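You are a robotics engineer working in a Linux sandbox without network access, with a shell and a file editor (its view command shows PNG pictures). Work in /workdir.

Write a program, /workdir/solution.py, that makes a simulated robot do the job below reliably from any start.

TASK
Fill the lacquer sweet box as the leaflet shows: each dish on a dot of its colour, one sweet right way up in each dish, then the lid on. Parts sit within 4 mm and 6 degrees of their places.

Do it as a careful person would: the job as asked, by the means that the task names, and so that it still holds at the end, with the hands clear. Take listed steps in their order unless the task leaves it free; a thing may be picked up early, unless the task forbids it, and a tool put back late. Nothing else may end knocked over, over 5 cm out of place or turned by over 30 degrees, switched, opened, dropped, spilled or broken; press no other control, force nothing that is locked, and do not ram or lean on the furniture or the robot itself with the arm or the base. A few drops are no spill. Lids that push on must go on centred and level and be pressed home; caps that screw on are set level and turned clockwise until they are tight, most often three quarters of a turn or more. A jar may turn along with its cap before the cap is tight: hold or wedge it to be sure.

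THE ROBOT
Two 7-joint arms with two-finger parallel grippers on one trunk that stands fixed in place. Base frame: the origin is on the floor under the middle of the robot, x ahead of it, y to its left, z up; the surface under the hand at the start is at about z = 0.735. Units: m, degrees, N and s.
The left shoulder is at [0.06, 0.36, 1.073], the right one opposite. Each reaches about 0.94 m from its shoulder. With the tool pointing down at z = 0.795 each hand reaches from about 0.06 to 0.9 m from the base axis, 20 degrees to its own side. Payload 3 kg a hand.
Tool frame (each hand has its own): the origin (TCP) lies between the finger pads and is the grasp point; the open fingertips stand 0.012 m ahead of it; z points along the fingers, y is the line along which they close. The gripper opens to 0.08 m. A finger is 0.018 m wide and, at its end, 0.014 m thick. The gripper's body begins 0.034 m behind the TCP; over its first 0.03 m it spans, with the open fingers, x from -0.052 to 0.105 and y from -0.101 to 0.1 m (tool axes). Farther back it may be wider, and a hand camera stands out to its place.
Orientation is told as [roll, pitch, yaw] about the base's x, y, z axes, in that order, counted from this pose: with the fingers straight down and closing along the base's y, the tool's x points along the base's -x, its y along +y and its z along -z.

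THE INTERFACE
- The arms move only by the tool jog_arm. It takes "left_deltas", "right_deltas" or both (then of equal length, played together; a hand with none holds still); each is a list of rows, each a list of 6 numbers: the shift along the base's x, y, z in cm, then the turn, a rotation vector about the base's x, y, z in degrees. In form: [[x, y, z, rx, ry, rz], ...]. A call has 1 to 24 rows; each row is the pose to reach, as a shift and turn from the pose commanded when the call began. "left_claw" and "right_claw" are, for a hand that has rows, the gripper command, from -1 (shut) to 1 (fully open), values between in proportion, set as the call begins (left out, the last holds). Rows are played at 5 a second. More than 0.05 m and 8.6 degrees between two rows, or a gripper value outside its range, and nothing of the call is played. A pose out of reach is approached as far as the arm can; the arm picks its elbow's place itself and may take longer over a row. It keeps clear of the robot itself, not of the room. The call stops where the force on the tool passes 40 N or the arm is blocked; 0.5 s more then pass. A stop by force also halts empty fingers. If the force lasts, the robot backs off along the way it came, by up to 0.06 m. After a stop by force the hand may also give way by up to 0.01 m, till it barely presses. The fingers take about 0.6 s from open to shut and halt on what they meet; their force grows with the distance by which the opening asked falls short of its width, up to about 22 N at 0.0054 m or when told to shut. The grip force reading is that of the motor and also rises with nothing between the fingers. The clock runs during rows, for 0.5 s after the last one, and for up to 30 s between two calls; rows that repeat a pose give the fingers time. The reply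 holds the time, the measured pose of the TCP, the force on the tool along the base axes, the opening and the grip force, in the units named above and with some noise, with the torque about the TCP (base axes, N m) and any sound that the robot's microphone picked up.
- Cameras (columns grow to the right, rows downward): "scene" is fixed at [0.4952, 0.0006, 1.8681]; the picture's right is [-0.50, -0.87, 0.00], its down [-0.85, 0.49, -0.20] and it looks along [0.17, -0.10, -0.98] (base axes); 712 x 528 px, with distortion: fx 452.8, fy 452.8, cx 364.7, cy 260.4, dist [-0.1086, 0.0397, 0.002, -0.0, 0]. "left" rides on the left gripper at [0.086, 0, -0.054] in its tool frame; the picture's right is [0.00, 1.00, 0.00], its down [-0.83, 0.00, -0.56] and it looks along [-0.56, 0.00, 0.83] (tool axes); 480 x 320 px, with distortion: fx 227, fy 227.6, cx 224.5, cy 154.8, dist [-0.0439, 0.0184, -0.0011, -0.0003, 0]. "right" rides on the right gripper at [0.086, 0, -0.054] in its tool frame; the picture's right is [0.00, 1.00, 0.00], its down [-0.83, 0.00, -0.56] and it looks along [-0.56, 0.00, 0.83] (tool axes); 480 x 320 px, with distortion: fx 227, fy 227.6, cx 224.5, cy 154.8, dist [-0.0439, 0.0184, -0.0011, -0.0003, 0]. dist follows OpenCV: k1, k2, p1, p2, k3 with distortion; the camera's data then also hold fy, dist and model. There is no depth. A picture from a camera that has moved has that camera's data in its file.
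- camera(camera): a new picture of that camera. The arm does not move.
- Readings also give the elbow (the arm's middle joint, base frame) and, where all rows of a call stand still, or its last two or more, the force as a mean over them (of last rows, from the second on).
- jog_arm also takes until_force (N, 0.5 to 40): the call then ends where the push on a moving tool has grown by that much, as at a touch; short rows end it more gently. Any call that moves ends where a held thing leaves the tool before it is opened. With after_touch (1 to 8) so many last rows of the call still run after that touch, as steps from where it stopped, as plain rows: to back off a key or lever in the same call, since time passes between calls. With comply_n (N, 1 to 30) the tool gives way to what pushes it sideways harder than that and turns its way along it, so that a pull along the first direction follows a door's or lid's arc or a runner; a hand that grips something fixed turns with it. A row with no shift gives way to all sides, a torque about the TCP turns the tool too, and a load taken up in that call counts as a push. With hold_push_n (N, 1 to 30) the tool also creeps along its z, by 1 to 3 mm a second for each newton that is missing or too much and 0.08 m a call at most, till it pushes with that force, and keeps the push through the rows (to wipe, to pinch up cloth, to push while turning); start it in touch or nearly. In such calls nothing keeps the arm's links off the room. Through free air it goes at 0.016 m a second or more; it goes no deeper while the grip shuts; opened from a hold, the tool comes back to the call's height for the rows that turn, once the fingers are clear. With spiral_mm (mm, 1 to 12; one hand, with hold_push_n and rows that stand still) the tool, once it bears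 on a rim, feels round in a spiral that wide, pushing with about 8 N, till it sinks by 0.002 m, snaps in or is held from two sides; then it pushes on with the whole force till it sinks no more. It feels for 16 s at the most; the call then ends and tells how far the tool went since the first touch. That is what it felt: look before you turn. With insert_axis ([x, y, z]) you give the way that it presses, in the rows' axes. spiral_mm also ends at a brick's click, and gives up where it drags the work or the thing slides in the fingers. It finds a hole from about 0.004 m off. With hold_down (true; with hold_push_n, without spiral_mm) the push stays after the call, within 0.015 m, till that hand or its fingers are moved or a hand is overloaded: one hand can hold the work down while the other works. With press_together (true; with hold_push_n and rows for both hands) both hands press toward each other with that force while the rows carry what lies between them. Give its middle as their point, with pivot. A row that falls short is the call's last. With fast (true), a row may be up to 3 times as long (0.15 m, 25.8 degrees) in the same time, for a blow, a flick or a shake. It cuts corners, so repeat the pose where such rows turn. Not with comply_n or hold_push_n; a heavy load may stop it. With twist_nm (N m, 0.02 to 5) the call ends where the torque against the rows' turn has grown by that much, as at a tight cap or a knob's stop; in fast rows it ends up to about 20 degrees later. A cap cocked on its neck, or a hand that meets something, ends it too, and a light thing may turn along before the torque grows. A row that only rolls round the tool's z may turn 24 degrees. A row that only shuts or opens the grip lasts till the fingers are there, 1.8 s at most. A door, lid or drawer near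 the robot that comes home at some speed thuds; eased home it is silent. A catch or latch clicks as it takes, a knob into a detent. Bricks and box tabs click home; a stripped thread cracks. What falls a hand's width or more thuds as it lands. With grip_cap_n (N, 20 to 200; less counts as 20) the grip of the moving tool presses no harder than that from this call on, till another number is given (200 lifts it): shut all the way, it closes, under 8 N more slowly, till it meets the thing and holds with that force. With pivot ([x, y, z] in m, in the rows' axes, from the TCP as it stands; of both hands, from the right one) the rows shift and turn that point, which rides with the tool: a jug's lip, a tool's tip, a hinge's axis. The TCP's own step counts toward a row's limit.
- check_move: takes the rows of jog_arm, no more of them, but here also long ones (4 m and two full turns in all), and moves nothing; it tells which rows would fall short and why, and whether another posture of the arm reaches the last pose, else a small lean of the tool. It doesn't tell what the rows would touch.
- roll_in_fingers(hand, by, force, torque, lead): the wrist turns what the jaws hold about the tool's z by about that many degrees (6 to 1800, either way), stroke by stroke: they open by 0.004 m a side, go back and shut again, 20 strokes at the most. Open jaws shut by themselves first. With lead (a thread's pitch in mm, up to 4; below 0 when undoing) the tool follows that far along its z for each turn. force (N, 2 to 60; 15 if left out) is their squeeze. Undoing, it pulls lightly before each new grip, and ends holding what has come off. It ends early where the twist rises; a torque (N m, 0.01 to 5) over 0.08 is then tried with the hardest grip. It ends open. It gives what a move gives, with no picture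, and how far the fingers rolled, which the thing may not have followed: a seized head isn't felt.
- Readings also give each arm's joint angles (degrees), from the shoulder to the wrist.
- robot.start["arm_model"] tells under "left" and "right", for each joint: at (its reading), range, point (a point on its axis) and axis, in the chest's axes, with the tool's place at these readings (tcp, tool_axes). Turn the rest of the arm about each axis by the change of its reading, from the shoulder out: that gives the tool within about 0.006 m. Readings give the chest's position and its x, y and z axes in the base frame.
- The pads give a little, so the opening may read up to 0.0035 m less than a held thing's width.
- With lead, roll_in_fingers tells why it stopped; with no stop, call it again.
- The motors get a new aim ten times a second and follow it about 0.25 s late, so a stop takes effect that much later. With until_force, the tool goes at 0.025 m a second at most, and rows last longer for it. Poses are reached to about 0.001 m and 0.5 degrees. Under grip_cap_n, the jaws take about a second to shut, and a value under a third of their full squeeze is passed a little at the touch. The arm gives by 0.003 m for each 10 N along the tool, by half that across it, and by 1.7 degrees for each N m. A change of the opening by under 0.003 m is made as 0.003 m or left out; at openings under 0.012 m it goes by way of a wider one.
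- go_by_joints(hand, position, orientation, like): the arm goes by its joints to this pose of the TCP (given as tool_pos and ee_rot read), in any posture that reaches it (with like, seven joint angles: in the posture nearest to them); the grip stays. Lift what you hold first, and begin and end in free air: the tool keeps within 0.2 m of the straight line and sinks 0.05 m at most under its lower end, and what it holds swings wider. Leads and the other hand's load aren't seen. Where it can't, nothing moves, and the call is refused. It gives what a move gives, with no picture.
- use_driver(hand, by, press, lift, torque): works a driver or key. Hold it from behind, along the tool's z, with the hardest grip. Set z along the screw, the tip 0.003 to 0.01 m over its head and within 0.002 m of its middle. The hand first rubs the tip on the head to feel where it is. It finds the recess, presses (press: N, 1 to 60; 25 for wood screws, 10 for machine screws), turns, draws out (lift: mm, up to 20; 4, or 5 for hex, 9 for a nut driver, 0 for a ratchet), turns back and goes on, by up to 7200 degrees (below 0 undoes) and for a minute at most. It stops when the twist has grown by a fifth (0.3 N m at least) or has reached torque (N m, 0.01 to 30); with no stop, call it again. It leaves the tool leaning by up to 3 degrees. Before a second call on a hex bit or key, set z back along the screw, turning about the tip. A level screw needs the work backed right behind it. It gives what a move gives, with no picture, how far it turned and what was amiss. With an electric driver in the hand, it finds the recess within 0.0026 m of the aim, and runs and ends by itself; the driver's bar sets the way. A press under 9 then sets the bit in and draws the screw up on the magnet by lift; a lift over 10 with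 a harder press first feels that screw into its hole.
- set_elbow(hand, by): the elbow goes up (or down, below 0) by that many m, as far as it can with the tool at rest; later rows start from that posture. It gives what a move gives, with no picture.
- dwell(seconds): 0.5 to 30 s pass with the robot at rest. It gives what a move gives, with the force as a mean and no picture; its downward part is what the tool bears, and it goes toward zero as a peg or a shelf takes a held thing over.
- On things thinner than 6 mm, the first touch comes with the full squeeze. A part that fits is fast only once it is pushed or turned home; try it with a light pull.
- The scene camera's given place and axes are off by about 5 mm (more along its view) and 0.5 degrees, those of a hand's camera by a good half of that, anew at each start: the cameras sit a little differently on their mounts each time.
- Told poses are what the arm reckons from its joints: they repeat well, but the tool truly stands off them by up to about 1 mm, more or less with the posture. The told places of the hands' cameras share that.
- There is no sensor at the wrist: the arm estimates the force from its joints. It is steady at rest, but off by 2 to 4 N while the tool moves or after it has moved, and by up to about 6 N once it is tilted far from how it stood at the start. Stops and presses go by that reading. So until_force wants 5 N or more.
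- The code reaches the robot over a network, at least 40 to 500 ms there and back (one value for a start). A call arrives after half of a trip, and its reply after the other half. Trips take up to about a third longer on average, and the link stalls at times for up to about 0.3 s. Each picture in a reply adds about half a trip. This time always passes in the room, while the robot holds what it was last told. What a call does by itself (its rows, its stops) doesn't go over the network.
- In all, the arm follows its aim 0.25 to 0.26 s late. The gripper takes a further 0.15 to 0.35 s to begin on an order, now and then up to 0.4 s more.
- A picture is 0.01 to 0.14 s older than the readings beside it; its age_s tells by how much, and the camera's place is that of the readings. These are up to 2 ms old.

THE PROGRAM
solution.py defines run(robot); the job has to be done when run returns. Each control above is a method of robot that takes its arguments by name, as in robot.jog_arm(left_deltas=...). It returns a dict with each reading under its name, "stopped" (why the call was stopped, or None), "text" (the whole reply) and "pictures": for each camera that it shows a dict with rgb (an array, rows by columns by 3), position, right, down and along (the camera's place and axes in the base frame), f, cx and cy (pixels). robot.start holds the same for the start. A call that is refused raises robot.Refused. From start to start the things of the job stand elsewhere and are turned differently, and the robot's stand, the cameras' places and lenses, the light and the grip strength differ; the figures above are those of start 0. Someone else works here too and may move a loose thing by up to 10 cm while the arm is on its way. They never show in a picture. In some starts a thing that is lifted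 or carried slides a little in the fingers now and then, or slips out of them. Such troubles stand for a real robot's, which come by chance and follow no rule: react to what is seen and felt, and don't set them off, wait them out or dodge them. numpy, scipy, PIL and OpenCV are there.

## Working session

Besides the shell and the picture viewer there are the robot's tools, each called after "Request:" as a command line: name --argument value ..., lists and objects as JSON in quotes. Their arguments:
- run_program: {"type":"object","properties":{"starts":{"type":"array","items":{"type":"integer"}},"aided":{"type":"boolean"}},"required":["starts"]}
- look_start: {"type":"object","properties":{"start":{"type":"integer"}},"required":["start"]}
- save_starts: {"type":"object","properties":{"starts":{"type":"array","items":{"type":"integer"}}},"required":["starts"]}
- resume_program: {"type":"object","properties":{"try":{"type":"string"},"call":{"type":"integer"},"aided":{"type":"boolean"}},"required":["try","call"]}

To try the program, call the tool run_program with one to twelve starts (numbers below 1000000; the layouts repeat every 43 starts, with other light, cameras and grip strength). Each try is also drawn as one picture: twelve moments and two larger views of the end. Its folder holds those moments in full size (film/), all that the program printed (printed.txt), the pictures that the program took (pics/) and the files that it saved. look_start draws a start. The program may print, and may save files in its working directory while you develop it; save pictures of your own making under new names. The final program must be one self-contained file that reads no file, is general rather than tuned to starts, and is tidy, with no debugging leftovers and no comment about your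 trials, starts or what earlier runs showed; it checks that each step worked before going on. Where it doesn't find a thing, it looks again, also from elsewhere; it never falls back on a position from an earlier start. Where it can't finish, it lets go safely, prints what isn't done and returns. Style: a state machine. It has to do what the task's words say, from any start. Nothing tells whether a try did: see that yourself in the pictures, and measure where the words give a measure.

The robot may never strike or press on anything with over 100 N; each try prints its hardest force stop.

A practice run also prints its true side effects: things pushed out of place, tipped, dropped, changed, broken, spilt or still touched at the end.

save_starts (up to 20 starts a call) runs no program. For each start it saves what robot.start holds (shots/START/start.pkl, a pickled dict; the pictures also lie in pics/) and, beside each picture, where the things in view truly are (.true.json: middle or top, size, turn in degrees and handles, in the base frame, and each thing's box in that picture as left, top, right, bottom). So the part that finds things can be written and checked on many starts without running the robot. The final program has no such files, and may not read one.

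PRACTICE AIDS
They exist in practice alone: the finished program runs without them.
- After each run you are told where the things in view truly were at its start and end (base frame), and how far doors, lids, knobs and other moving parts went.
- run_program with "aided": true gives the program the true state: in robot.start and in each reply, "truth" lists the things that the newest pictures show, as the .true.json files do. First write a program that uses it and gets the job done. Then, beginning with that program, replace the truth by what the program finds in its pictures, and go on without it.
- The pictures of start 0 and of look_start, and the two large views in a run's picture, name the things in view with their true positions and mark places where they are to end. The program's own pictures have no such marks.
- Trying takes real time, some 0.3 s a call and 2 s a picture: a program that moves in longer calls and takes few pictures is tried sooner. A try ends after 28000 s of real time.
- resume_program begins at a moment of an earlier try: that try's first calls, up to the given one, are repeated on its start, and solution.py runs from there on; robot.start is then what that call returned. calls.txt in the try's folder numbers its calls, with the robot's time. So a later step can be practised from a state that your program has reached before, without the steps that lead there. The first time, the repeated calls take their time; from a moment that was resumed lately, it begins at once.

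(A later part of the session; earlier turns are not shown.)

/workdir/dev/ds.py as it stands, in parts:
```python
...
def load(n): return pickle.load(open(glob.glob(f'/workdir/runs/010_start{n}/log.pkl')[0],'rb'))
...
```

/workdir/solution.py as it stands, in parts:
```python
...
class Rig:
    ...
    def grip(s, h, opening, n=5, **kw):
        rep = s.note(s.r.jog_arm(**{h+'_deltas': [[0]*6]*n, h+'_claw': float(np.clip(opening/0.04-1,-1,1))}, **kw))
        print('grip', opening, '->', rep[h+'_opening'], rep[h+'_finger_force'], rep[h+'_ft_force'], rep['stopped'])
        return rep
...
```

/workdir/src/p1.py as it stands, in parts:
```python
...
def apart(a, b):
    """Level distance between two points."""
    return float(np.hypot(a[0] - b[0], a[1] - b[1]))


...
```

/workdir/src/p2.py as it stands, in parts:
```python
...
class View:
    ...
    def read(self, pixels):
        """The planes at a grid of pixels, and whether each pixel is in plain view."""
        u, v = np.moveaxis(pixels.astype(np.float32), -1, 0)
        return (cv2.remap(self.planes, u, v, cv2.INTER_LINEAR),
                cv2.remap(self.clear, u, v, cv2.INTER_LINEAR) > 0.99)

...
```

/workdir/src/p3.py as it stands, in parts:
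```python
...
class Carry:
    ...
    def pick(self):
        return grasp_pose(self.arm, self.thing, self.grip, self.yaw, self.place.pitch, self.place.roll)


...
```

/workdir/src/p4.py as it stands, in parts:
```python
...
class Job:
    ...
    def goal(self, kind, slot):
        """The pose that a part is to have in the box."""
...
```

```bash
cd /workdir && cat src/p4.py; cat dev/tp.py
```

```text
# ---------------------------------------------------------------- the job

# The leaflet's order: the dishes by colour, then the sweets, then the lid.
STEPS = ([(colour, [k for k, dot in enumerate(DOTS) if dot[0] == colour]) for colour in DISHES]
         + [(FILLING[colour], [k for k, dot in enumerate(DOTS) if dot[0] == colour])
            for colour in ("pink", "green", "yellow")]
         + [("lid", [0])])
LID_TOP_Z = 0.798
RIB_HEIGHT = 0.007
TOUCH = 7.0             # newtons that end a guarded move
MOST_SETBACKS = 30
# Shifts and turns, in the slot's frame, that are tried where a dish rests on a rib.
NUDGES = [(0, 0, 0), (0, 0, 0), (0.0007, 0, 0), (0, 0.0008, 0), (0, -0.0008, 0), (-0.0007, 0, 0),
          (0.0005, 0, 0.8), (0.0005, 0, -0.8), (0.0008, 0.0014, 0), (0.0008, -0.0014, 0)]


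class Job:
    """The state machine. Each state is a method that returns the next state."""

    def __init__(self, robot):
        self.robot = robot
        readings = dict(robot.start)
        self.right, self.left = Arm(robot, "right", readings), Arm(robot, "left", readings)
        self.box = self.board = self.carry = self.held = None
        self.loose = []         # the parts that are still to be put in
        self.done = set()       # (kind, slot) of the parts that are in place
        self.busy = None        # the arm that is over the board
        self.surveys = 0        # since the last step that worked
        self.setbacks = 0

    def run(self):
        state = self.locate_box
        while state:
            try:
                state = state()
            except self.robot.Refused as refusal:
                state = self.setback(f"a move was refused: {refusal}", self.let_go)

    def setback(self, reason, state):
        self.setbacks += 1
        print(f"setback: {reason}")
        return state if self.setbacks < MOST_SETBACKS else self.finish

    # ------------------------------------------------------------ what is known

    def goal(self, kind, slot):
        """The pose that a part is to have in the box."""
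        if kind == "lid":
            return Thing(kind, at_height(self.box.top, LID_TOP_Z), self.box.axes)
        place = DOTS[slot][1]
        if kind in SWEETS:
            return standing(kind, self.box.to_base(place), support=BOX_FLOOR_Z + DISH_FLOOR)
        return standing(kind, self.box.to_base(place * FAN_RING / DOT_RING),
                        self.box.yaw + SIX[slot - 1], BOX_FLOOR_Z)

    def open_steps(self):
        steps = [(kind, [k for k in slots if (kind, k) not in self.done]) for kind, slots in STEPS]
        return [(kind, slots) for kind, slots in steps if slots]

    def bare_dots(self):
        return [dot for k, dot in enumerate(DOTS) if (dot[0], k) not in self.done]

    def room(self):
        seated = [self.goal(kind, slot) for kind, slot in self.done if kind in DISHES]
        return Room(self.board, [self.box, *self.loose, *seated])

    def use(self, arm):
        """Give one arm the room over the board."""
        other = self.left if arm is self.right else self.right
        if self.busy is not arm:
            other.park()
            self.busy = arm
        return arm

    def track_box(self, view):
        """Bring the box's pose up to date from a picture. False if it doesn't show there."""
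        box = fit(self.box, [view], dots=self.bare_dots(), reaches=(8, 4, 2, 2))
        if box.match < 0.5 or box.evidence < 30:
            found = find_box(view, self.bare_dots(), self.box.yaw)
            if not found:
                return False
            box = found[0]
        self.box = box
        return True

    def overview(self, yaw=0.0):
        """A picture of the whole box."""
        arm = self.use(self.right)
        arm.travel(arm.within_reach(Pose(at_height(self.box.top, 0.93), yaw, -15)), 0.08)
        return arm.look()

    # ------------------------------------------------------------ looking

    def locate_box(self):
        views = [arm.view(self.robot.start["pictures"][arm.name]) for arm in (self.right, self.left)]
        lookouts = [(0.55, -0.2), (0.7, -0.1), (0.55, 0.1), (0.55, -0.5), (0.4, -0.2)]
        arm = self.use(self.right)
        while views or lookouts:
            if not views:
                arm.travel(Pose(at_height(lookouts.pop(0), 1.05), 0, -10), 0.08)
                views.append(arm.look())
            found = find_box(views.pop(0), DOTS)
            if found:
                self.box = found[0]
                return self.calibrate
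        print("the box was not found")
        return self.finish

    def calibrate(self):
        """Find how the right camera sits on its mount, from pictures of the box all round."""
        arm, views = self.right, [self.overview()]
        if not self.track_box(views[0]):
            return self.setback("the box is not where it was", self.locate_box)
        box, mount = self.box, arm.mount
        for yaw, z in ((-70, 0.87), (0, 0.88), (85, 0.85), (160, 0.88)):
            arm.travel(arm.within_reach(Pose(at_height(box.top, z), yaw)))
            views.append(arm.look())
            box, mount = fit(box, views, reaches=(16, 10, 6, 3), dots=DOTS, mount=mount)
        box, mount = fit(box, views, reaches=(3, 2, 2), dots=DOTS, mount=mount)
        if min(fit(box, [view], np.full(6, 1e-6), (2,), DOTS).match for view in views) < 0.5:
            return self.setback("the pictures of the box don't agree", self.calibrate)
        self.box, arm.mount, arm.calibrated = box, mount, True
        return self.survey

    def survey(self):
        """Look over the board and list the parts that lie about; each repeat looks from other places."""
        arm, views = self.use(self.right), []
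        shift = 0.05 * heading(120.0 * self.surveys) * (self.surveys > 0)
        self.surveys += 1
        front = [(-0.17, y, -20) for y in (0.36, 0.12, -0.15, -0.42)]
        for x, y, pitch in front + [(-0.04, y, -12) for y in (-0.36, -0.02, 0.28)]:
            point = at_height(self.box.top + shift + [x, y, 0], 0.97)
            arm.travel(arm.within_reach(Pose(point, 0, pitch)), 0.08)
            views.append(arm.look())
        if not self.track_box(views[5]) and not self.track_box(self.overview()):
            return self.setback("the box is not where it was", self.locate_box)
        self.board = self.board or find_board(views, self.box.top)
        found = []
        for view in views:
            for thing in find_lid(view) + find_dishes(view) + find_sweets(view, self.board):
                steepness = unit(view.eye - thing.top)[2]
                size = 100 if thing.kind == "lid" else 1 if thing.kind in SWEETS else 5
                found.append(replace(thing, evidence=size * thing.evidence * steepness ** 2))
        self.loose = [thing for thing in confirmed(found, 0.0)
                      if self.box.outside(thing.middle) > 0.005 and self.board.outside(thing.middle) < 0.12
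                      and self.board.to_own(thing.middle)[0] < BOARD_HALF[0] + 0.03]
        return self.choose

    def sight(self, arm, thing):
        """Find a loose part again in a new picture, also if it was moved."""
        view = arm.look()
        if thing.kind in SWEETS:
            slack = ROUND if arm.calibrated else ROUND + [0, 0, 0.005, 0, 0, 0]
            found = find_sweets(view, self.board, slack)
        else:
            slack = LEVEL if arm.calibrated else UPRIGHT
            same = fit(thing, [view], slack, (10, 6, 3, 2) if arm.calibrated else (20, 12, 6, 3, 2))
            if same.match > 0.6 and same.shown > 0.25:
                found = [same]
            else:
                found = find_lid(view) if thing.kind == "lid" else find_dishes(view, [thing.kind], slack)
        others = [other for other in self.loose if other is not thing] + [self.box]
        found = [new for new in found if apart(new.top, thing.top) < 0.13
                 and all(other.outside(new.middle) > 0 for other in others)]
        return min(found, key=lambda new: apart(new.top, thing.top), default=None)

    def check_hand(self, view):
        """The held part as a picture shows it, or None if it is not in the fingers."""
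        low, high = self.carry.grip.holds
        if not low < self.carry.arm.reading("opening") < high:
            return None
        kind = self.carry.thing.kind
        guess = Thing(kind, view.tcp + view.tool @ self.held[0], view.tool @ self.held[1])
        if kind in SWEETS and not sweet_kind(guess.middle, view):
            return None
        slack = GRIPPED * [1, 1, 1, 1, 1, kind not in SWEETS]
        held = fit(guess, [view], slack)
        if held.match < 0.6:
            held = max(held, fit(guess, [view], 3 * slack, (24, 16, 10, 6, 3, 2)), key=lambda t: t.match)
        if held.match < 0.35:
            return None
        self.held = ((held.top - view.tcp) @ view.tool, view.tool.T @ held.axes)
        return held

    def line_up(self):
        """Look at the held part and the box in one picture. Gives the part and its goal, or None."""
        view = self.right.look()
        held = self.check_hand(view)
        if held is None:
            return None
        view.hide(held.hull())
        if held.kind != "lid" and not self.track_box(view):
            return None
        return held, self.goal(held.kind, self.carry.slot)

    # ------------------------------------------------------------ deciding

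    def plan_direct(self, thing, slots, room):
        if thing.kind in SWEETS and is_aslant(thing, self.board):
            return None
        grip = (around(thing, self.board) if thing.kind in SWEETS else
                KNOB if thing.kind == "lid" else spreading(thing.kind))
        plans = [plan_carry(self.right, room, thing, grip, self.goal(thing.kind, slot), slot) for slot in slots]
        return min(filter(None, plans), key=lambda carry: carry.cost, default=None)

    def choose(self):
        """Plan the next step of the leaflet; bring a part nearer first where that is needed."""
        if not self.open_steps():
            return self.finish
        kind, slots = self.open_steps()[0]
        room = self.room()
        things = sorted((t for t in self.loose if t.kind == kind), key=lambda t: apart(t.top, self.box.top))
        plans = [self.plan_direct(thing, slots, room) for thing in things]
        self.carry = min(filter(None, plans), key=lambda carry: carry.cost, default=None)
        for thing in things:
            if self.carry is None and kind != "lid":
                rest = Room(self.board, [other for other in room.things if other is not thing])
                self.carry = plan_relay([self.right, self.left], room, thing,
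                                        lambda moved: self.plan_direct(moved, slots, rest))
        if self.carry:
            return self.approach
        if self.surveys > 3:
            return self.finish
        return self.setback(f"no {kind} part {'can be taken' if things else 'is in sight'}", self.survey)

    # ------------------------------------------------------------ handling

    def approach(self):
        """Come down over the part, looking again on the way."""
        carry = self.carry
        arm, thing = self.use(carry.arm), carry.thing
        for height, go in ((0.085, arm.travel), (0.035, arm.move)):
            if not go(carry.pick.shifted(height * UP), carry.grip.approach):
                return self.setback("the hand met something on its way", self.survey)
            seen = self.sight(arm, thing)
            if seen is None:
                return self.setback(f"the {thing.kind} part is not where it was", self.survey)
            changed = (seen.kind != thing.kind or apart(seen.top, thing.top) > 0.012
                       or abs(wrap(yaw_of(seen) - yaw_of(thing))) > 10 or abs(seen.tilt - thing.tilt) > 15)
            if not arm.calibrated and not changed:
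                seen.top[2] = thing.top[2]
            thing.kind, thing.top, thing.axes = seen.kind, seen.top, seen.axes
            if changed:
                return self.setback(f"the {thing.kind} part lies otherwise than thought", self.choose)
        return self.grasp

    def grasp(self):
        carry = self.carry
        arm, thing, grip, pick = carry.arm, carry.thing, carry.grip, carry.pick
        arm.move(pick.shifted(0.025 * UP), touch=TOUCH)
        arm.move(pick, step=0.004, touch=TOUCH)
        if arm.pose.point[2] > pick.point[2] + 0.003:
            arm.rise(TRAVEL_Z)
            return self.setback(f"the fingers met something at the {thing.kind} part", self.choose)
        arm.grip(grip.closed)
        pose = arm.pose
        self.held = ((thing.top - at_height(pick.point, pose.point[2])) @ pick.axes, pick.axes.T @ thing.axes)
        self.loose.remove(thing)
        arm.rise(TRAVEL_Z)
        if carry.slot is None:
            return self.set_down
        if self.check_hand(arm.look()) is None:
            return self.setback(f"the {thing.kind} part is not in the fingers", self.let_go)
        return self.drop_sweet if thing.kind in SWEETS else self.put_lid if thing.kind == "lid" else self.seat_dish

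    def release(self):
        arm, grip = self.carry.arm, self.carry.grip
        arm.grip(min(grip.approach, RELEASE_OPENING))
        self.held = None
        arm.rise(TRAVEL_Z)

    def set_down(self):
        """Put a part down on the board, to be taken afresh."""
        carry = self.carry
        arm = carry.arm
        arm.travel(carry.place.shifted(0.02 * UP), None)
        low, high = carry.grip.holds
        if not low < arm.reading("opening") < high:
            return self.setback(f"the {carry.thing.kind} part left the fingers", self.let_go)
        arm.move(carry.place.shifted(0.001 * UP), step=0.003, touch=TOUCH)
        self.release()
        self.loose.append(standing(carry.goal.kind, carry.goal.top, yaw_of(carry.goal)))
        return self.choose

    def seat_dish(self):
        """Lower the dish between the ribs, by sight, and check by touch and sight that it is down."""
        arm = self.right
        arm.travel(self.carry.place.shifted(0.053 * UP))
        sighted = self.line_up()
        if not sighted:
            return self.setback("the dish and the box don't show together", self.let_go)
        seated = aim(arm.pose, *sighted)
        arm.move(seated.at(arm.pose.point[2]))
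        for x, y, turn in NUDGES:
            arm.move(seated.shifted((RIB_HEIGHT + 0.004) * UP), step=0.005, touch=TOUCH)
            sighted = self.line_up()
            if not sighted:
                break
            held, goal = sighted
            seated = aim(arm.pose, held, Thing(goal.kind, goal.to_base([x, y, 0]), about("z", turn) @ goal.axes))
            arm.move(seated.shifted((RIB_HEIGHT + 0.002) * UP), step=0.003, touch=TOUCH)
            arm.move(seated.shifted(-0.0015 * UP), step=0.0015, touch=TOUCH)
            sighted = self.line_up()
            if not sighted:
                break
            if is_seated(*sighted):
                self.release()
                return self.inspect
        return self.setback("the dish does not go down", self.let_go)

    def drop_sweet(self):
        """Let the sweet down into its dish from just over the rim."""
        arm = self.right
        arm.travel(self.carry.place.shifted(0.035 * UP))
        for height in (0.008, 0.0):
            sighted = self.line_up()
            if not sighted:
                return self.setback("the sweet and the box don't show together", self.let_go)
            pose = over_rim(aim(arm.pose, *sighted))
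            arm.move(pose.at(arm.pose.point[2]))
            arm.move(pose.shifted(height * UP), step=0.004, touch=TOUCH)
        self.release()
        return self.inspect

    def put_lid(self):
        arm = self.right
        arm.travel(self.carry.place.shifted(0.033 * UP))
        sighted = self.line_up()
        if not sighted:
            return self.setback("the lid does not show in the hand", self.let_go)
        seated = aim(arm.pose, *sighted)
        arm.move(seated.shifted(0.016 * UP), step=0.01, touch=TOUCH)
        arm.move(seated.shifted(-0.003 * UP), step=0.002, touch=10)
        if arm.pose.point[2] > seated.point[2] + 0.003:
            return self.setback("the lid does not go down", self.let_go)
        self.release()
        return self.inspect

    def inspect(self):
        """Check from above that the part is in its place."""
        kind, slot = self.carry.thing.kind, self.carry.slot
        self.done.add((kind, slot))
        self.surveys = 0
        view = self.overview()
        if kind != "lid":
            self.track_box(view)
        goal = self.goal(kind, slot)
        seen = fit(goal, [view], ROUND if kind in SWEETS else LOOSE, (8, 5, 3, 2))
        print(kind, slot, "off", (1000 * goal.to_own(seen.top)).round(1), round(seen.tilt, 1), round(seen.match, 2))
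        return self.choose

    def let_go(self):
        return self.finish

    def finish(self):
        for arm in (self.left, self.right):
            arm.park()
        for kind, slots in self.open_steps():
            print(f"not done: {len(slots)} x {kind}")
        return None


def is_seated(dish, goal):
    return dish.top[2] < goal.top[2] + 0.0022 and dish.tilt < 2.5 and apart(dish.foot, goal.foot) < 0.003


def run(robot):
    Job(robot).run()
import sys,os,time; os.environ['OMP_NUM_THREADS']='1'; os.environ['OPENBLAS_NUM_THREADS']='1'; sys.path.insert(0,'/workdir/dev')
import pickle
from lay import layout
exec(''.join(open(f'/workdir/src/p{i}.py').read() for i in (1,2,3,4)))
KIND={'pink fan dish':'pink','green fan dish':'green','yellow six-sided dish':'yellow','mooncake':'mooncake','white pastry':'pastry','dried persimmon':'persimmon','lacquer lid':'lid'}
class R: pass
def setup(s):
    b,T=layout(s); r=R(); r.start=pickle.load(open(f'/workdir/shots/{s}/start.pkl','rb')); j=Job(r)
    if b is None: b=np.array({24:[0.74,-0.18],27:[0.74,-0.13],40:[0.74,-0.13]}[s])
    j.board=standing('board',b,0,TABLE_Z); j.box=standing('box',b+[0.058,0])
    for t in T:
        k=KIND.get(t['name'])
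        if not k: continue
        c=np.array(t['centre'])
        if k in SWEETS:
            P=resting_poses(k,c,j.board); th=min(P,key=lambda p:abs(p.middle[2]-c[2])+abs(p.tilt-t['tilt'])*1e-3)
        else: th=standing(k,c,t['yaw']+270)
        j.loose.append(th)
    return j
def play(j,s):
    out=[]; t0=time.time(); worst=0
    while j.open_steps():
        t1=time.time(); j.surveys=9; st=j.choose(); worst=max(worst,time.time()-t1); c=j.carry
        if c is None:
            k,sl=j.open_steps()[0]; out.append(f'!!{k}{sl}'+str([t.top[:2].round(2).tolist() for t in j.loose if t.kind==k])); [j.done.add((k,q)) for q in sl]; continue
        j.loose.remove(c.thing); l=f'({c.place.pitch},{c.place.roll})' if c.place.pitch or c.place.roll else ''
        if c.slot is None: j.loose.append(standing(c.goal.kind,c.goal.top,yaw_of(c.goal))); out.append(f'{c.arm.name[0].upper()}{l}>')
        else: j.done.add((c.thing.kind,c.slot)); out.append(f'{c.thing.kind[:2]}{c.slot}{l}'+(f'[{c.cost:.0f}]' if c.cost-lean_cost(c.place.pitch,c.place.roll)>9 else '')+' ')
    print(s,j.box.top[:2].round(2),f'{time.time()-t0:.0f}s/{worst:.0f}',''.join(out),flush=True)
if __name__=='__main__':
    for s in eval(sys.argv[1]): play(setup(s),s)
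```

```bash
cd /workdir && cat dev/ds.py; cat dev/tv.py; cat dev/sheet.py; ls runs | tail -20; ls runs/$(ls runs | tail -1) | head -20; ls runs/$(ls runs | tail -1)/pics | head; df -h . | tail -1; head -c 1500 runs/$(ls runs | tail -1)/calls.txt
```

```text
import pickle, numpy as np, cv2, glob
def load(n): return pickle.load(open(glob.glob(f'/workdir/runs/010_start{n}/log.pkl')[0],'rb'))
STARTS=[4,17,25,33,16,57]
def things(l):
    t=l['truth']; return t['things'] if isinstance(t,dict) else t
import sys,os; os.environ['OMP_NUM_THREADS']='1'; os.environ['OPENBLAS_NUM_THREADS']='1'; sys.path.insert(0,'/workdir/dev')
from ds import *
exec(open('/workdir/src/p1.py').read()+open('/workdir/src/p2.py').read())
np.set_printoptions(suppress=True,linewidth=200,precision=2)
R0=np.diag([-1.,1,-1])
CAL={4:[0.08,-0.4,-0.44,-0.35,0.01,0.04],17:[0.89,-4.14,-3.35,-0.19,-0.08,0],25:[-0.98,-0.86,0.64,-0.07,0.05,0.06],33:[-1.06,-0.51,-2.86,-0.11,0.22,-0.22],16:[-5.14,0.36,-5.4,0.1,-0.01,0.26],57:[5.83,-3.12,0.15,-0.31,-0.12,0.48]}
def mk(pic,state,h,c=None):
    tp=np.array(state[h+'_tool_pos']); tR=Rotation.from_euler('xyz',state[h+'_ee_rot'],degrees=True).as_matrix()@R0
    A=np.array([pic['right'],pic['down'],pic['along']]).T; u,_,vt=np.linalg.svd(A); M=tR.T@u@vt; p=np.array([0.0862,0,-0.0545])
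    if c is not None: c=np.array(c); p=p+M@c[:3]*1e-3; M=M@turned(np.radians(c[3:]))
    return View(pic,tp,tR,state[h+'_opening'],(p,M))
KIND={'pink fan dish':'pink','green fan dish':'green','yellow six-sided dish':'yellow','mooncake':'mooncake','white pastry':'pastry','dried persimmon':'persimmon','lacquer lid':'lid','lacquer sweet box':'box','sweet box board':'board'}
def truths(T): return [(KIND[t['name']],t) for t in T if t['name'] in KIND]
import sys, cv2, numpy as np
def sheet(files, out, cols=3, scale=1.0, rot=False):
    ims=[]
    for f in files:
        im=cv2.imread(f) if isinstance(f,str) else f
        if rot: im=im[::-1,::-1].copy()
        im=cv2.resize(im,(int(480*scale),int(320*scale)),interpolation=cv2.INTER_CUBIC)
        if isinstance(f,str): cv2.putText(im,f.split('/')[-1][:-4],(3,12),0,0.45,(0,255,255),1)
        ims.append(im)
    while len(ims)%cols: ims.append(ims[0]*0)
    cv2.imwrite(out,np.vstack([np.hstack(ims[i:i+cols]) for i in range(0,len(ims),cols)]))
if __name__=='__main__':
    sheet(sys.argv[5:], sys.argv[1], int(sys.argv[2]), float(sys.argv[3]), sys.argv[4]=='1')
004_start11
005_start1
006_start1
007_start1
008_start1
009_start1
010_start16
010_start17
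010_start25
010_start33
010_start4
010_start57
calls.txt
film
film.png
log.pkl
out.txt
pics
printed.txt
solution.py
000_left.json
000_left.png
000_right.json
000_right.png
000_scene.json
000_scene.png
002_left.json
002_left.png
004_left.json
004_left.png
/dev/vda        252G  1.8G   80G   3% /
1 1.8 s jog_arm
2 1.8 s camera
3 3.3 s jog_arm
4 3.4 s camera
5 7.5 s jog_arm
6 7.6 s camera
7 8.7 s jog_arm
8 8.7 s camera
9 9.5 s jog_arm
10 9.6 s camera
11 12.7 s jog_arm
12 12.8 s camera
13 15.5 s jog_arm
14 18.0 s jog_arm
15 18.1 s camera
16 21.2 s jog_arm
17 21.3 s camera
18 23.2 s jog_arm
19 23.2 s camera
20 26.0 s jog_arm
21 26.1 s camera
22 28.9 s jog_arm
23 28.9 s camera
24 32.1 s jog_arm
25 32.1 s camera
26 35.3 s jog_arm
27 35.4 s camera
28 38.0 s jog_arm
29 38.0 s camera
30 39.3 s jog_arm
31 39.3 s camera
32 40.6 s jog_arm
33 40.7 s camera
34 41.5 s jog_arm
35 41.5 s camera
36 42.3 s jog_arm
37 42.4 s camera
38 43.1 s jog_arm
39 43.2 s camera
40 44.0 s jog_arm
41 44.0 s camera
42 44.8 s jog_arm
43 44.9 s camera
44 45.6 s jog_arm
45 45.7 s camera
46 46.6 s jog_arm
47 46.7 s camera
48 47.5 s jog_arm
49 47.5 s camera
50 48.3 s jog_arm
51 48.4 s camera
52 49.1 s jog_arm
53 49.2 s camera
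54 50.0 s jog_arm
55 50.0 s camera
56 50.8 s jog_arm
57 60.1 s jog_arm
58 62.1 s jog_arm
59 63.4 s jog_arm
60 63.5 s camera
61 64.5 s jog_arm
62 67.0 s jog_arm
63 67.7 s jog_arm
64 69.0 s jog_arm
65 69.0 s camera
66 69.8 s jog_arm
67 69.9 s camera
68 71.2 s jog_arm
69 71.2 s camera
70 72.0 s jog_arm
71 72.0 s camera
72 72.8 s jog_arm
73 80.0 s jog_arm
74 82.0 s jog_arm
75 82.9 s jog_arm
76 88.1 s jog_arm
77 88.1 s camera
78 88.9 s jog_arm
79 91.2 s jog_arm
80 92.7 s jog_arm
81 94.2 s jog_arm
82 95.3 s jog_arm
83 97.7 s jog_arm
84 97.7 s camera
85 98.9 s jog_arm
86 98.9 s camera
87 99.
```

```bash
cd /workdir && cat > dev/shim.py <<'EOF'


# ======== dev shim
import sys as _sys, pickle as _pickle, time as _time, traceback as _tb
_KIND={'pink fan dish':'pink','green fan dish':'green','yellow six-sided dish':'yellow','mooncake':'mooncake','white pastry':'pastry','dried persimmon':'persimmon','lacquer lid':'lid','lacquer sweet box':'box','sweet box board':'board'}
_S={'truth':None,'n':0,'short':[]}
def _desc(t):
    if t is None: return 'None'
    s=f'{t.kind} {np.round(t.top,4).tolist()} yaw {t.yaw:.1f} tilt {t.tilt:.1f} m {t.match:.2f} sh {t.shown:.2f}'
    T=_S['truth']
    if T:
        T=T['things'] if isinstance(T,dict) else T
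        c=[q for q in T if _KIND.get(q['name'])==t.kind and 'centre' in q]
        if c:
            q=min(c,key=lambda q:apart(q['centre'],t.middle))
            s+=f" | true {q['centre']} yaw {q.get('yaw')} tilt {q.get('tilt')} err {np.round(1000*(t.middle-np.array(q['centre'])),1).tolist()}"
    return s
def _hook():
    def state(name):
        f=getattr(Job,name)
        def g(self,*a,**k):
            t0=_time.process_time(); print(f'== {name} (call {_S["n"]})'); r=f(self,*a,**k)
            if name=='choose' and self.carry:
                c=self.carry; print(f'   plan {c.arm.name} {c.grip.name} {_desc(c.thing)} -> slot {c.slot} {np.round(c.goal.top,3).tolist()} pick {np.round(c.pick.angles,0).tolist()} place {np.round(c.place.angles,0).tolist()} cost {c.cost:.0f} cpu {_time.process_time()-t0:.1f}')
            if name=='survey':
                for t in self.loose: print('   loose',_desc(t))
                if self.board: print('   board',_desc(self.board))
            if name in('calibrate','locate_box') and self.box: print('   box',_desc(self.box),'mount',np.round(self.right.mount[0]*1000,1).tolist())
            return r
        setattr(Job,name,g)
    for n in [n for n,f in vars(Job).items() if callable(f) and n in _STATES]: state(n)
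    def report(name):
        f=getattr(Job,name)
        def g(self,*a,**k):
            r=f(self,*a,**k)
            if name=='track_box': print('   track_box',r,_desc(self.box))
            elif isinstance(r,Thing) or r is None: print('  ',name,_desc(r))
            else: print('  ',name,r)
            return r
        setattr(Job,name,g)
    for n in _REPORTS:
        if hasattr(Job,n): report(n)
    sb=Job.setback
    def setback(self,reason,*a,**k):
        _S['short'].append(f'{_S["n"]}:{reason}'); return sb(self,reason,*a,**k)
    Job.setback=setback
_STATES='locate_box calibrate survey choose approach grasp set_down seat_dish drop_sweet put_lid inspect let_go finish review nudge put_back audit'.split()
_REPORTS='sight check_hand track_box see_placed'.split()
_run=run
def run(robot):
    log=[]; real=_sys.stdout; _sys.stdout=open('out.txt','w'); _hook()
    def strip(r):
        e={k:v for k,v in r.items() if k!='pictures'}
        e['pictures']={n:{k:v for k,v in p.items() if k!='rgb'} for n,p in (r.get('pictures') or {}).items()}
        return e
    _S['truth']=robot.start.get('truth')
    class P:
        Refused=robot.Refused; start=robot.start
        def __getattr__(s,name):
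            def f(**kw):
                _S['n']+=1
                try: r=getattr(robot,name)(**kw)
                except robot.Refused as e:
                    log.append(dict(call=name,kw=kw,refused=str(e))); print(f'{_S["n"]} {name} REFUSED {e}'); raise
                log.append(dict(call=name,kw=kw,reply=strip(r)))
                if name=='camera':
                    _S['truth']=r.get('truth'); print(f'{_S["n"]} camera {kw["camera"]}')
                else:
                    h='left' if 'left_deltas' in kw or kw.get('hand')=='left' else 'right'
                    print(f'{_S["n"]} t={r.get("clock")} {h[0]} {r.get(h+"_tool_pos")} {r.get(h+"_ee_rot")} F{r.get(h+"_ft_force")} o={r.get(h+"_opening")} g={r.get(h+"_finger_force")}'+(f' STOP {r["stopped"][:90]}' if r.get('stopped') else '')+(' SOUND '+str(r.get('sound')) if r.get('sound') else ''))
                    _S['clock']=r.get('clock')
                return r
            return f
    err=''
    try: _run(P())
    except Exception: err=_tb.format_exc(); print(err)
    _sys.stdout.close(); _sys.stdout=real
    _pickle.dump(dict(start=strip(robot.start),log=log),open('log.pkl','wb'))
    print(f'calls {_S["n"]} clock {_S.get("clock")} cpu {_time.process_time():.0f}', '; '.join(_S['short'])[:600], [l.strip() for l in open('out.txt') if l.startswith('not done')], err[-400:])
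EOF
cat > build.sh <<'EOF'
#!/bin/bash
cd /workdir
if [ "$1" = final ]; then cat src/p[1-9].py > solution.py; else cat src/p[1-9].py dev/shim.py > solution.py; fi
python -c "import ast;ast.parse(open('/workdir/solution.py').read())" && wc -l solution.py
EOF
chmod +x build.sh && cp solution.py dev/old_collect.py && ./build.sh && python - <<'EOF'
import pickle
s=pickle.load(open('/workdir/shots/1/start.pkl','rb'))
print([k for k in s])
L=pickle.load(open('/workdir/runs/010_start4/log.pkl','rb'))
l=L[5]; print(l.keys()); t=l['truth']; print(t[:3] if isinstance(t,list) else t)
EOF
```

```text
1333 solution.py
['stopped', 'text', 'clock', 'left_tool_pos', 'left_ee_rot', 'left_ft_force', 'left_ft_torque', 'left_opening', 'left_finger_force', 'left_joint angles', 'left_elbow', 'right_tool_pos', 'right_ee_rot', 'right_ft_force', 'right_ft_torque', 'right_opening', 'right_finger_force', 'right_joint angles', 'right_elbow', 'chest position', 'chest axes', 'pictures', 'arm_model']
dict_keys(['tag', 'cam', 'pic', 'truth', 'state', 'box'])
[{'name': 'pink fan dish', 'centre': [0.856, 0.142, 0.761], 'size': [0.11, 0.065, 0.028], 'yaw': -90.0, 'tilt': 0, 'foot_top_z': [0.747, 0.775]}, {'name': 'mooncake', 'centre': [0.64, -0.434, 0.759], 'size': [0.042, 0.042, 0.024], 'yaw': -117.0, 'tilt': 0, 'foot_top_z': [0.747, 0.771]}, {'name': 'green fan dish', 'centre': [0.856, 0.0, 0.761], 'size': [0.11, 0.065, 0.028], 'yaw': -90.0, 'tilt': 0, 'foot_top_z': [0.747, 0.775]}]
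```

Request:
run_program --starts '[1,4,17,25]' --aided true

```text
start 1: the program ran to its end; ended at 156 s after 91 calls; force stops 0; side effects: sb dish7 is still touched; picture: runs/011_start1/film.png
truly, at the start (base frame, m): pink fan dish middle [0.756, 0.242, 0.761], turned -90.0 degrees; mooncake middle [0.522, -0.324, 0.759], turned -90.0 degrees; green fan dish middle [0.756, 0.054, 0.761], turned -12.0 degrees; white pastry middle [0.456, -0.273, 0.754], turned 85.0 degrees; pink fan dish middle [0.651, 0.1, 0.761], turned -90.0 degrees; mooncake middle [0.531, -0.591, 0.755], turned -178.0 degrees; green fan dish middle [0.651, 0.242, 0.761], turned -90.0 degrees; white pastry middle [0.483, -0.108, 0.759], turned 132.0 degrees; pink fan dish middle [0.552, 0.3, 0.761], turned -114.0 degrees; mooncake middle [0.459, -0.183, 0.755], turned 113.0 degrees; green fan dish middle [0.553, 0.121, 0.761], turned -87.0 degrees; white pastry middle [0.451, -0.442, 0.753], turned -104.0 degrees; yellow six-sided dish middle [0.518, -0.025, 0.761], turned -90.0 degrees; dried persimmon middle [0.522, -0.251, 0.757], turned -90.0 degrees; lacquer lid middle [0.692, -0.435, 0.768], turned -90.0 degrees; sweet box board middle [0.64, -0.13, 0.741], turned -90.0 degrees
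truly, at the end (base frame, m): pink fan dish middle [0.756, 0.242, 0.761], turned -90.0 degrees; mooncake middle [0.522, -0.324, 0.759], turned -90.0 degrees; green fan dish middle [0.756, 0.054, 0.761], turned -12.0 degrees; white pastry middle [0.456, -0.273, 0.754], turned 85.0 degrees; pink fan dish middle [0.651, 0.1, 0.761], turned -90.0 degrees; mooncake middle [0.531, -0.591, 0.755], turned -178.0 degrees; green fan dish middle [0.651, 0.242, 0.761], turned -90.0 degrees; white pastry middle [0.483, -0.108, 0.759], turned 132.0 degrees; pink fan dish middle [0.552, 0.3, 0.761], turned -114.0 degrees; mooncake middle [0.459, -0.183, 0.755], turned 113.0 degrees; green fan dish middle [0.553, 0.121, 0.761], turned -87.0 degrees; white pastry middle [0.451, -0.442, 0.753], turned -104.0 degrees; yellow six-sided dish middle [0.4, -0.49, 0.97], turned 179.0 degrees; dried persimmon middle [0.522, -0.251, 0.757], turned -90.0 degrees; lacquer lid middle [0.692, -0.435, 0.768], turned -90.0 degrees; nine-dot tile middle [0.398, 0.56, 0.74], turned 0.0 degrees
calls 91 clock 155.4 cpu 16 88:the dish does not go down ['not done: 1 x yellow', 'not done: 3 x pink', 'not done: 3 x green', 'not done: 3 x mooncake', 'not done: 3 x pastry', 'not done: 1 x persimmon', 'not done: 1 x lid']

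start 4: the program ran to its end; ended at 102 s after 68 calls; force stops 0; side effects: sb dish7 is still touched; picture: runs/011_start4/film.png
truly, at the start (base frame, m): pink fan dish middle [0.856, 0.142, 0.761], turned -90.0 degrees; mooncake middle [0.64, -0.434, 0.759], turned -117.0 degrees; green fan dish middle [0.856, 0.0, 0.761], turned -90.0 degrees; white pastry middle [0.622, -0.205, 0.759], turned -90.0 degrees; pink fan dish middle [0.751, 0.0, 0.761], turned -90.0 degrees; mooncake middle [0.628, -0.611, 0.759], turned -15.0 degrees; green fan dish middle [0.751, 0.142, 0.761], turned -90.0 degrees; white pastry middle [0.623, -0.51, 0.759], turned -45.0 degrees; pink fan dish middle [0.633, 0.142, 0.761], turned -157.0 degrees; mooncake middle [0.579, -0.281, 0.759], turned -145.0 degrees; green fan dish middle [0.646, 0.0, 0.761], turned -90.0 degrees; white pastry middle [0.554, -0.605, 0.753], turned -114.0 degrees; yellow six-sided dish middle [0.618, -0.125, 0.761], turned -90.0 degrees; dried persimmon middle [0.648, -0.362, 0.757], turned 179.0 degrees; lacquer lid middle [0.792, -0.535, 0.768], turned -90.0 degrees; sweet box board middle [0.74, -0.23, 0.741], turned -90.0 degrees
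truly, at the end (base frame, m): pink fan dish middle [0.856, 0.142, 0.761], turned -90.0 degrees; mooncake middle [0.64, -0.434, 0.759], turned -117.0 degrees; green fan dish middle [0.856, 0.0, 0.761], turned -90.0 degrees; white pastry middle [0.622, -0.205, 0.759], turned -90.0 degrees; pink fan dish middle [0.751, 0.0, 0.761], turned -90.0 degrees; mooncake middle [0.628, -0.611, 0.759], turned -15.0 degrees; green fan dish middle [0.751, 0.142, 0.761], turned -90.0 degrees; white pastry middle [0.623, -0.51, 0.759], turned -45.0 degrees; pink fan dish middle [0.633, 0.142, 0.761], turned -157.0 degrees; mooncake middle [0.579, -0.281, 0.759], turned -145.0 degrees; green fan dish middle [0.646, 0.0, 0.761], turned -90.0 degrees; white pastry middle [0.554, -0.605, 0.753], turned -114.0 degrees; yellow six-sided dish middle [0.4, -0.489, 0.97], turned -180.0 degrees; dried persimmon middle [0.648, -0.362, 0.757], turned 179.0 degrees; lacquer lid middle [0.792, -0.535, 0.768], turned -90.0 degrees; nine-dot tile middle [0.498, 0.46, 0.74], turned 0.0 degrees
calls 68 clock 101.8 cpu 16 65:the dish does not go down ['not done: 1 x yellow', 'not done: 3 x pink', 'not done: 3 x green', 'not done: 3 x mooncake', 'not done: 3 x pastry', 'not done: 1 x persimmon', 'not done: 1 x lid']

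start 17: the program ran to its end; ended at 130 s after 91 calls; force stops 0; side effects: sb dish7 is still touched; picture: runs/011_start17/film.png
truly, at the start (base frame, m): pink fan dish middle [0.756, 0.092, 0.761], turned -90.0 degrees; mooncake middle [0.522, -0.474, 0.759], turned -90.0 degrees; green fan dish middle [0.756, -0.05, 0.761], turned -90.0 degrees; white pastry middle [0.461, -0.06, 0.755], turned -97.0 degrees; pink fan dish middle [0.651, -0.05, 0.761], turned -90.0 degrees; mooncake middle [0.544, -0.775, 0.747], turned -4.0 degrees; green fan dish middle [0.651, 0.092, 0.761], turned -90.0 degrees; white pastry middle [0.534, -0.314, 0.759], turned -128.0 degrees; pink fan dish middle [0.546, 0.092, 0.761], turned -90.0 degrees; mooncake middle [0.483, -0.405, 0.759], turned 160.0 degrees; green fan dish middle [0.546, -0.05, 0.761], turned -90.0 degrees; white pastry middle [0.522, -0.62, 0.759], turned -90.0 degrees; yellow six-sided dish middle [0.5, -0.173, 0.761], turned 159.0 degrees; dried persimmon middle [0.454, -0.479, 0.751], turned -130.0 degrees; lacquer lid middle [0.692, -0.585, 0.768], turned -90.0 degrees; sweet box board middle [0.64, -0.28, 0.741], turned -90.0 degrees
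truly, at the end (base frame, m): pink fan dish middle [0.756, 0.092, 0.761], turned -90.0 degrees; mooncake middle [0.522, -0.474, 0.759], turned -90.0 degrees; green fan dish middle [0.756, -0.05, 0.761], turned -90.0 degrees; white pastry middle [0.461, -0.06, 0.755], turned -97.0 degrees; pink fan dish middle [0.651, -0.05, 0.761], turned -90.0 degrees; mooncake middle [0.544, -0.775, 0.747], turned -4.0 degrees; green fan dish middle [0.651, 0.092, 0.761], turned -90.0 degrees; white pastry middle [0.534, -0.314, 0.759], turned -128.0 degrees; pink fan dish middle [0.546, 0.092, 0.761], turned -90.0 degrees; mooncake middle [0.483, -0.405, 0.759], turned 160.0 degrees; green fan dish middle [0.546, -0.05, 0.761], turned -90.0 degrees; white pastry middle [0.522, -0.62, 0.759], turned -90.0 degrees; yellow six-sided dish middle [0.401, -0.49, 0.97], turned 120.0 degrees; dried persimmon middle [0.454, -0.479, 0.751], turned -130.0 degrees; lacquer lid middle [0.692, -0.585, 0.768], turned -90.0 degrees; nine-dot tile middle [0.398, 0.41, 0.74], turned 0.0 degrees
calls 91 clock 129.7 cpu 17 88:the dish does not go down ['not done: 1 x yellow', 'not done: 3 x pink', 'not done: 3 x green', 'not done: 3 x mooncake', 'not done: 3 x pastry', 'not done: 1 x persimmon', 'not done: 1 x lid']

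start 25: the program ran to its end; ended at 147 s after 91 calls; force stops 0; side effects: sb dish7 is still touched; picture: runs/011_start25/film.png
truly, at the start (base frame, m): pink fan dish middle [0.756, 0.142, 0.761], turned -90.0 degrees; mooncake middle [0.5, -0.432, 0.759], turned -56.0 degrees; green fan dish middle [0.756, 0.0, 0.761], turned -90.0 degrees; white pastry middle [0.522, -0.205, 0.759], turned -90.0 degrees; pink fan dish middle [0.651, 0.0, 0.761], turned -90.0 degrees; mooncake middle [0.559, -0.561, 0.759], turned -90.0 degrees; green fan dish middle [0.651, 0.142, 0.761], turned -90.0 degrees; white pastry middle [0.456, -0.528, 0.754], turned 7.0 degrees; pink fan dish middle [0.548, 0.198, 0.761], turned -76.0 degrees; mooncake middle [0.522, -0.278, 0.759], turned -90.0 degrees; green fan dish middle [0.546, 0.0, 0.761], turned -90.0 degrees; white pastry middle [0.474, -0.723, 0.747], turned 89.0 degrees; yellow six-sided dish middle [0.518, -0.125, 0.761], turned -90.0 degrees; dried persimmon middle [0.522, -0.351, 0.757], turned -90.0 degrees; lacquer lid middle [0.709, -0.558, 0.768], turned 88.0 degrees; sweet box board middle [0.64, -0.23, 0.741], turned -90.0 degrees
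truly, at the end (base frame, m): pink fan dish middle [0.756, 0.142, 0.761], turned -90.0 degrees; mooncake middle [0.5, -0.432, 0.759], turned -56.0 degrees; green fan dish middle [0.756, 0.0, 0.761], turned -90.0 degrees; white pastry middle [0.522, -0.205, 0.759], turned -90.0 degrees; pink fan dish middle [0.651, 0.0, 0.761], turned -90.0 degrees; mooncake middle [0.559, -0.561, 0.759], turned -90.0 degrees; green fan dish middle [0.651, 0.142, 0.761], turned -90.0 degrees; white pastry middle [0.456, -0.528, 0.754], turned 7.0 degrees; pink fan dish middle [0.548, 0.198, 0.761], turned -76.0 degrees; mooncake middle [0.522, -0.278, 0.759], turned -90.0 degrees; green fan dish middle [0.546, 0.0, 0.761], turned -90.0 degrees; white pastry middle [0.474, -0.723, 0.747], turned 89.0 degrees; yellow six-sided dish middle [0.399, -0.49, 0.97], turned -180.0 degrees; dried persimmon middle [0.522, -0.351, 0.757], turned -90.0 degrees; lacquer lid middle [0.709, -0.558, 0.768], turned 88.0 degrees; seven-dot tile middle [0.428, 0.46, 0.74], turned 0.0 degrees
calls 91 clock 146.4 cpu 16 88:the dish does not go down ['not done: 1 x yellow', 'not done: 3 x pink', 'not done: 3 x green', 'not done: 3 x mooncake', 'not done: 3 x pastry', 'not done: 1 x persimmon', 'not done: 1 x lid']
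```

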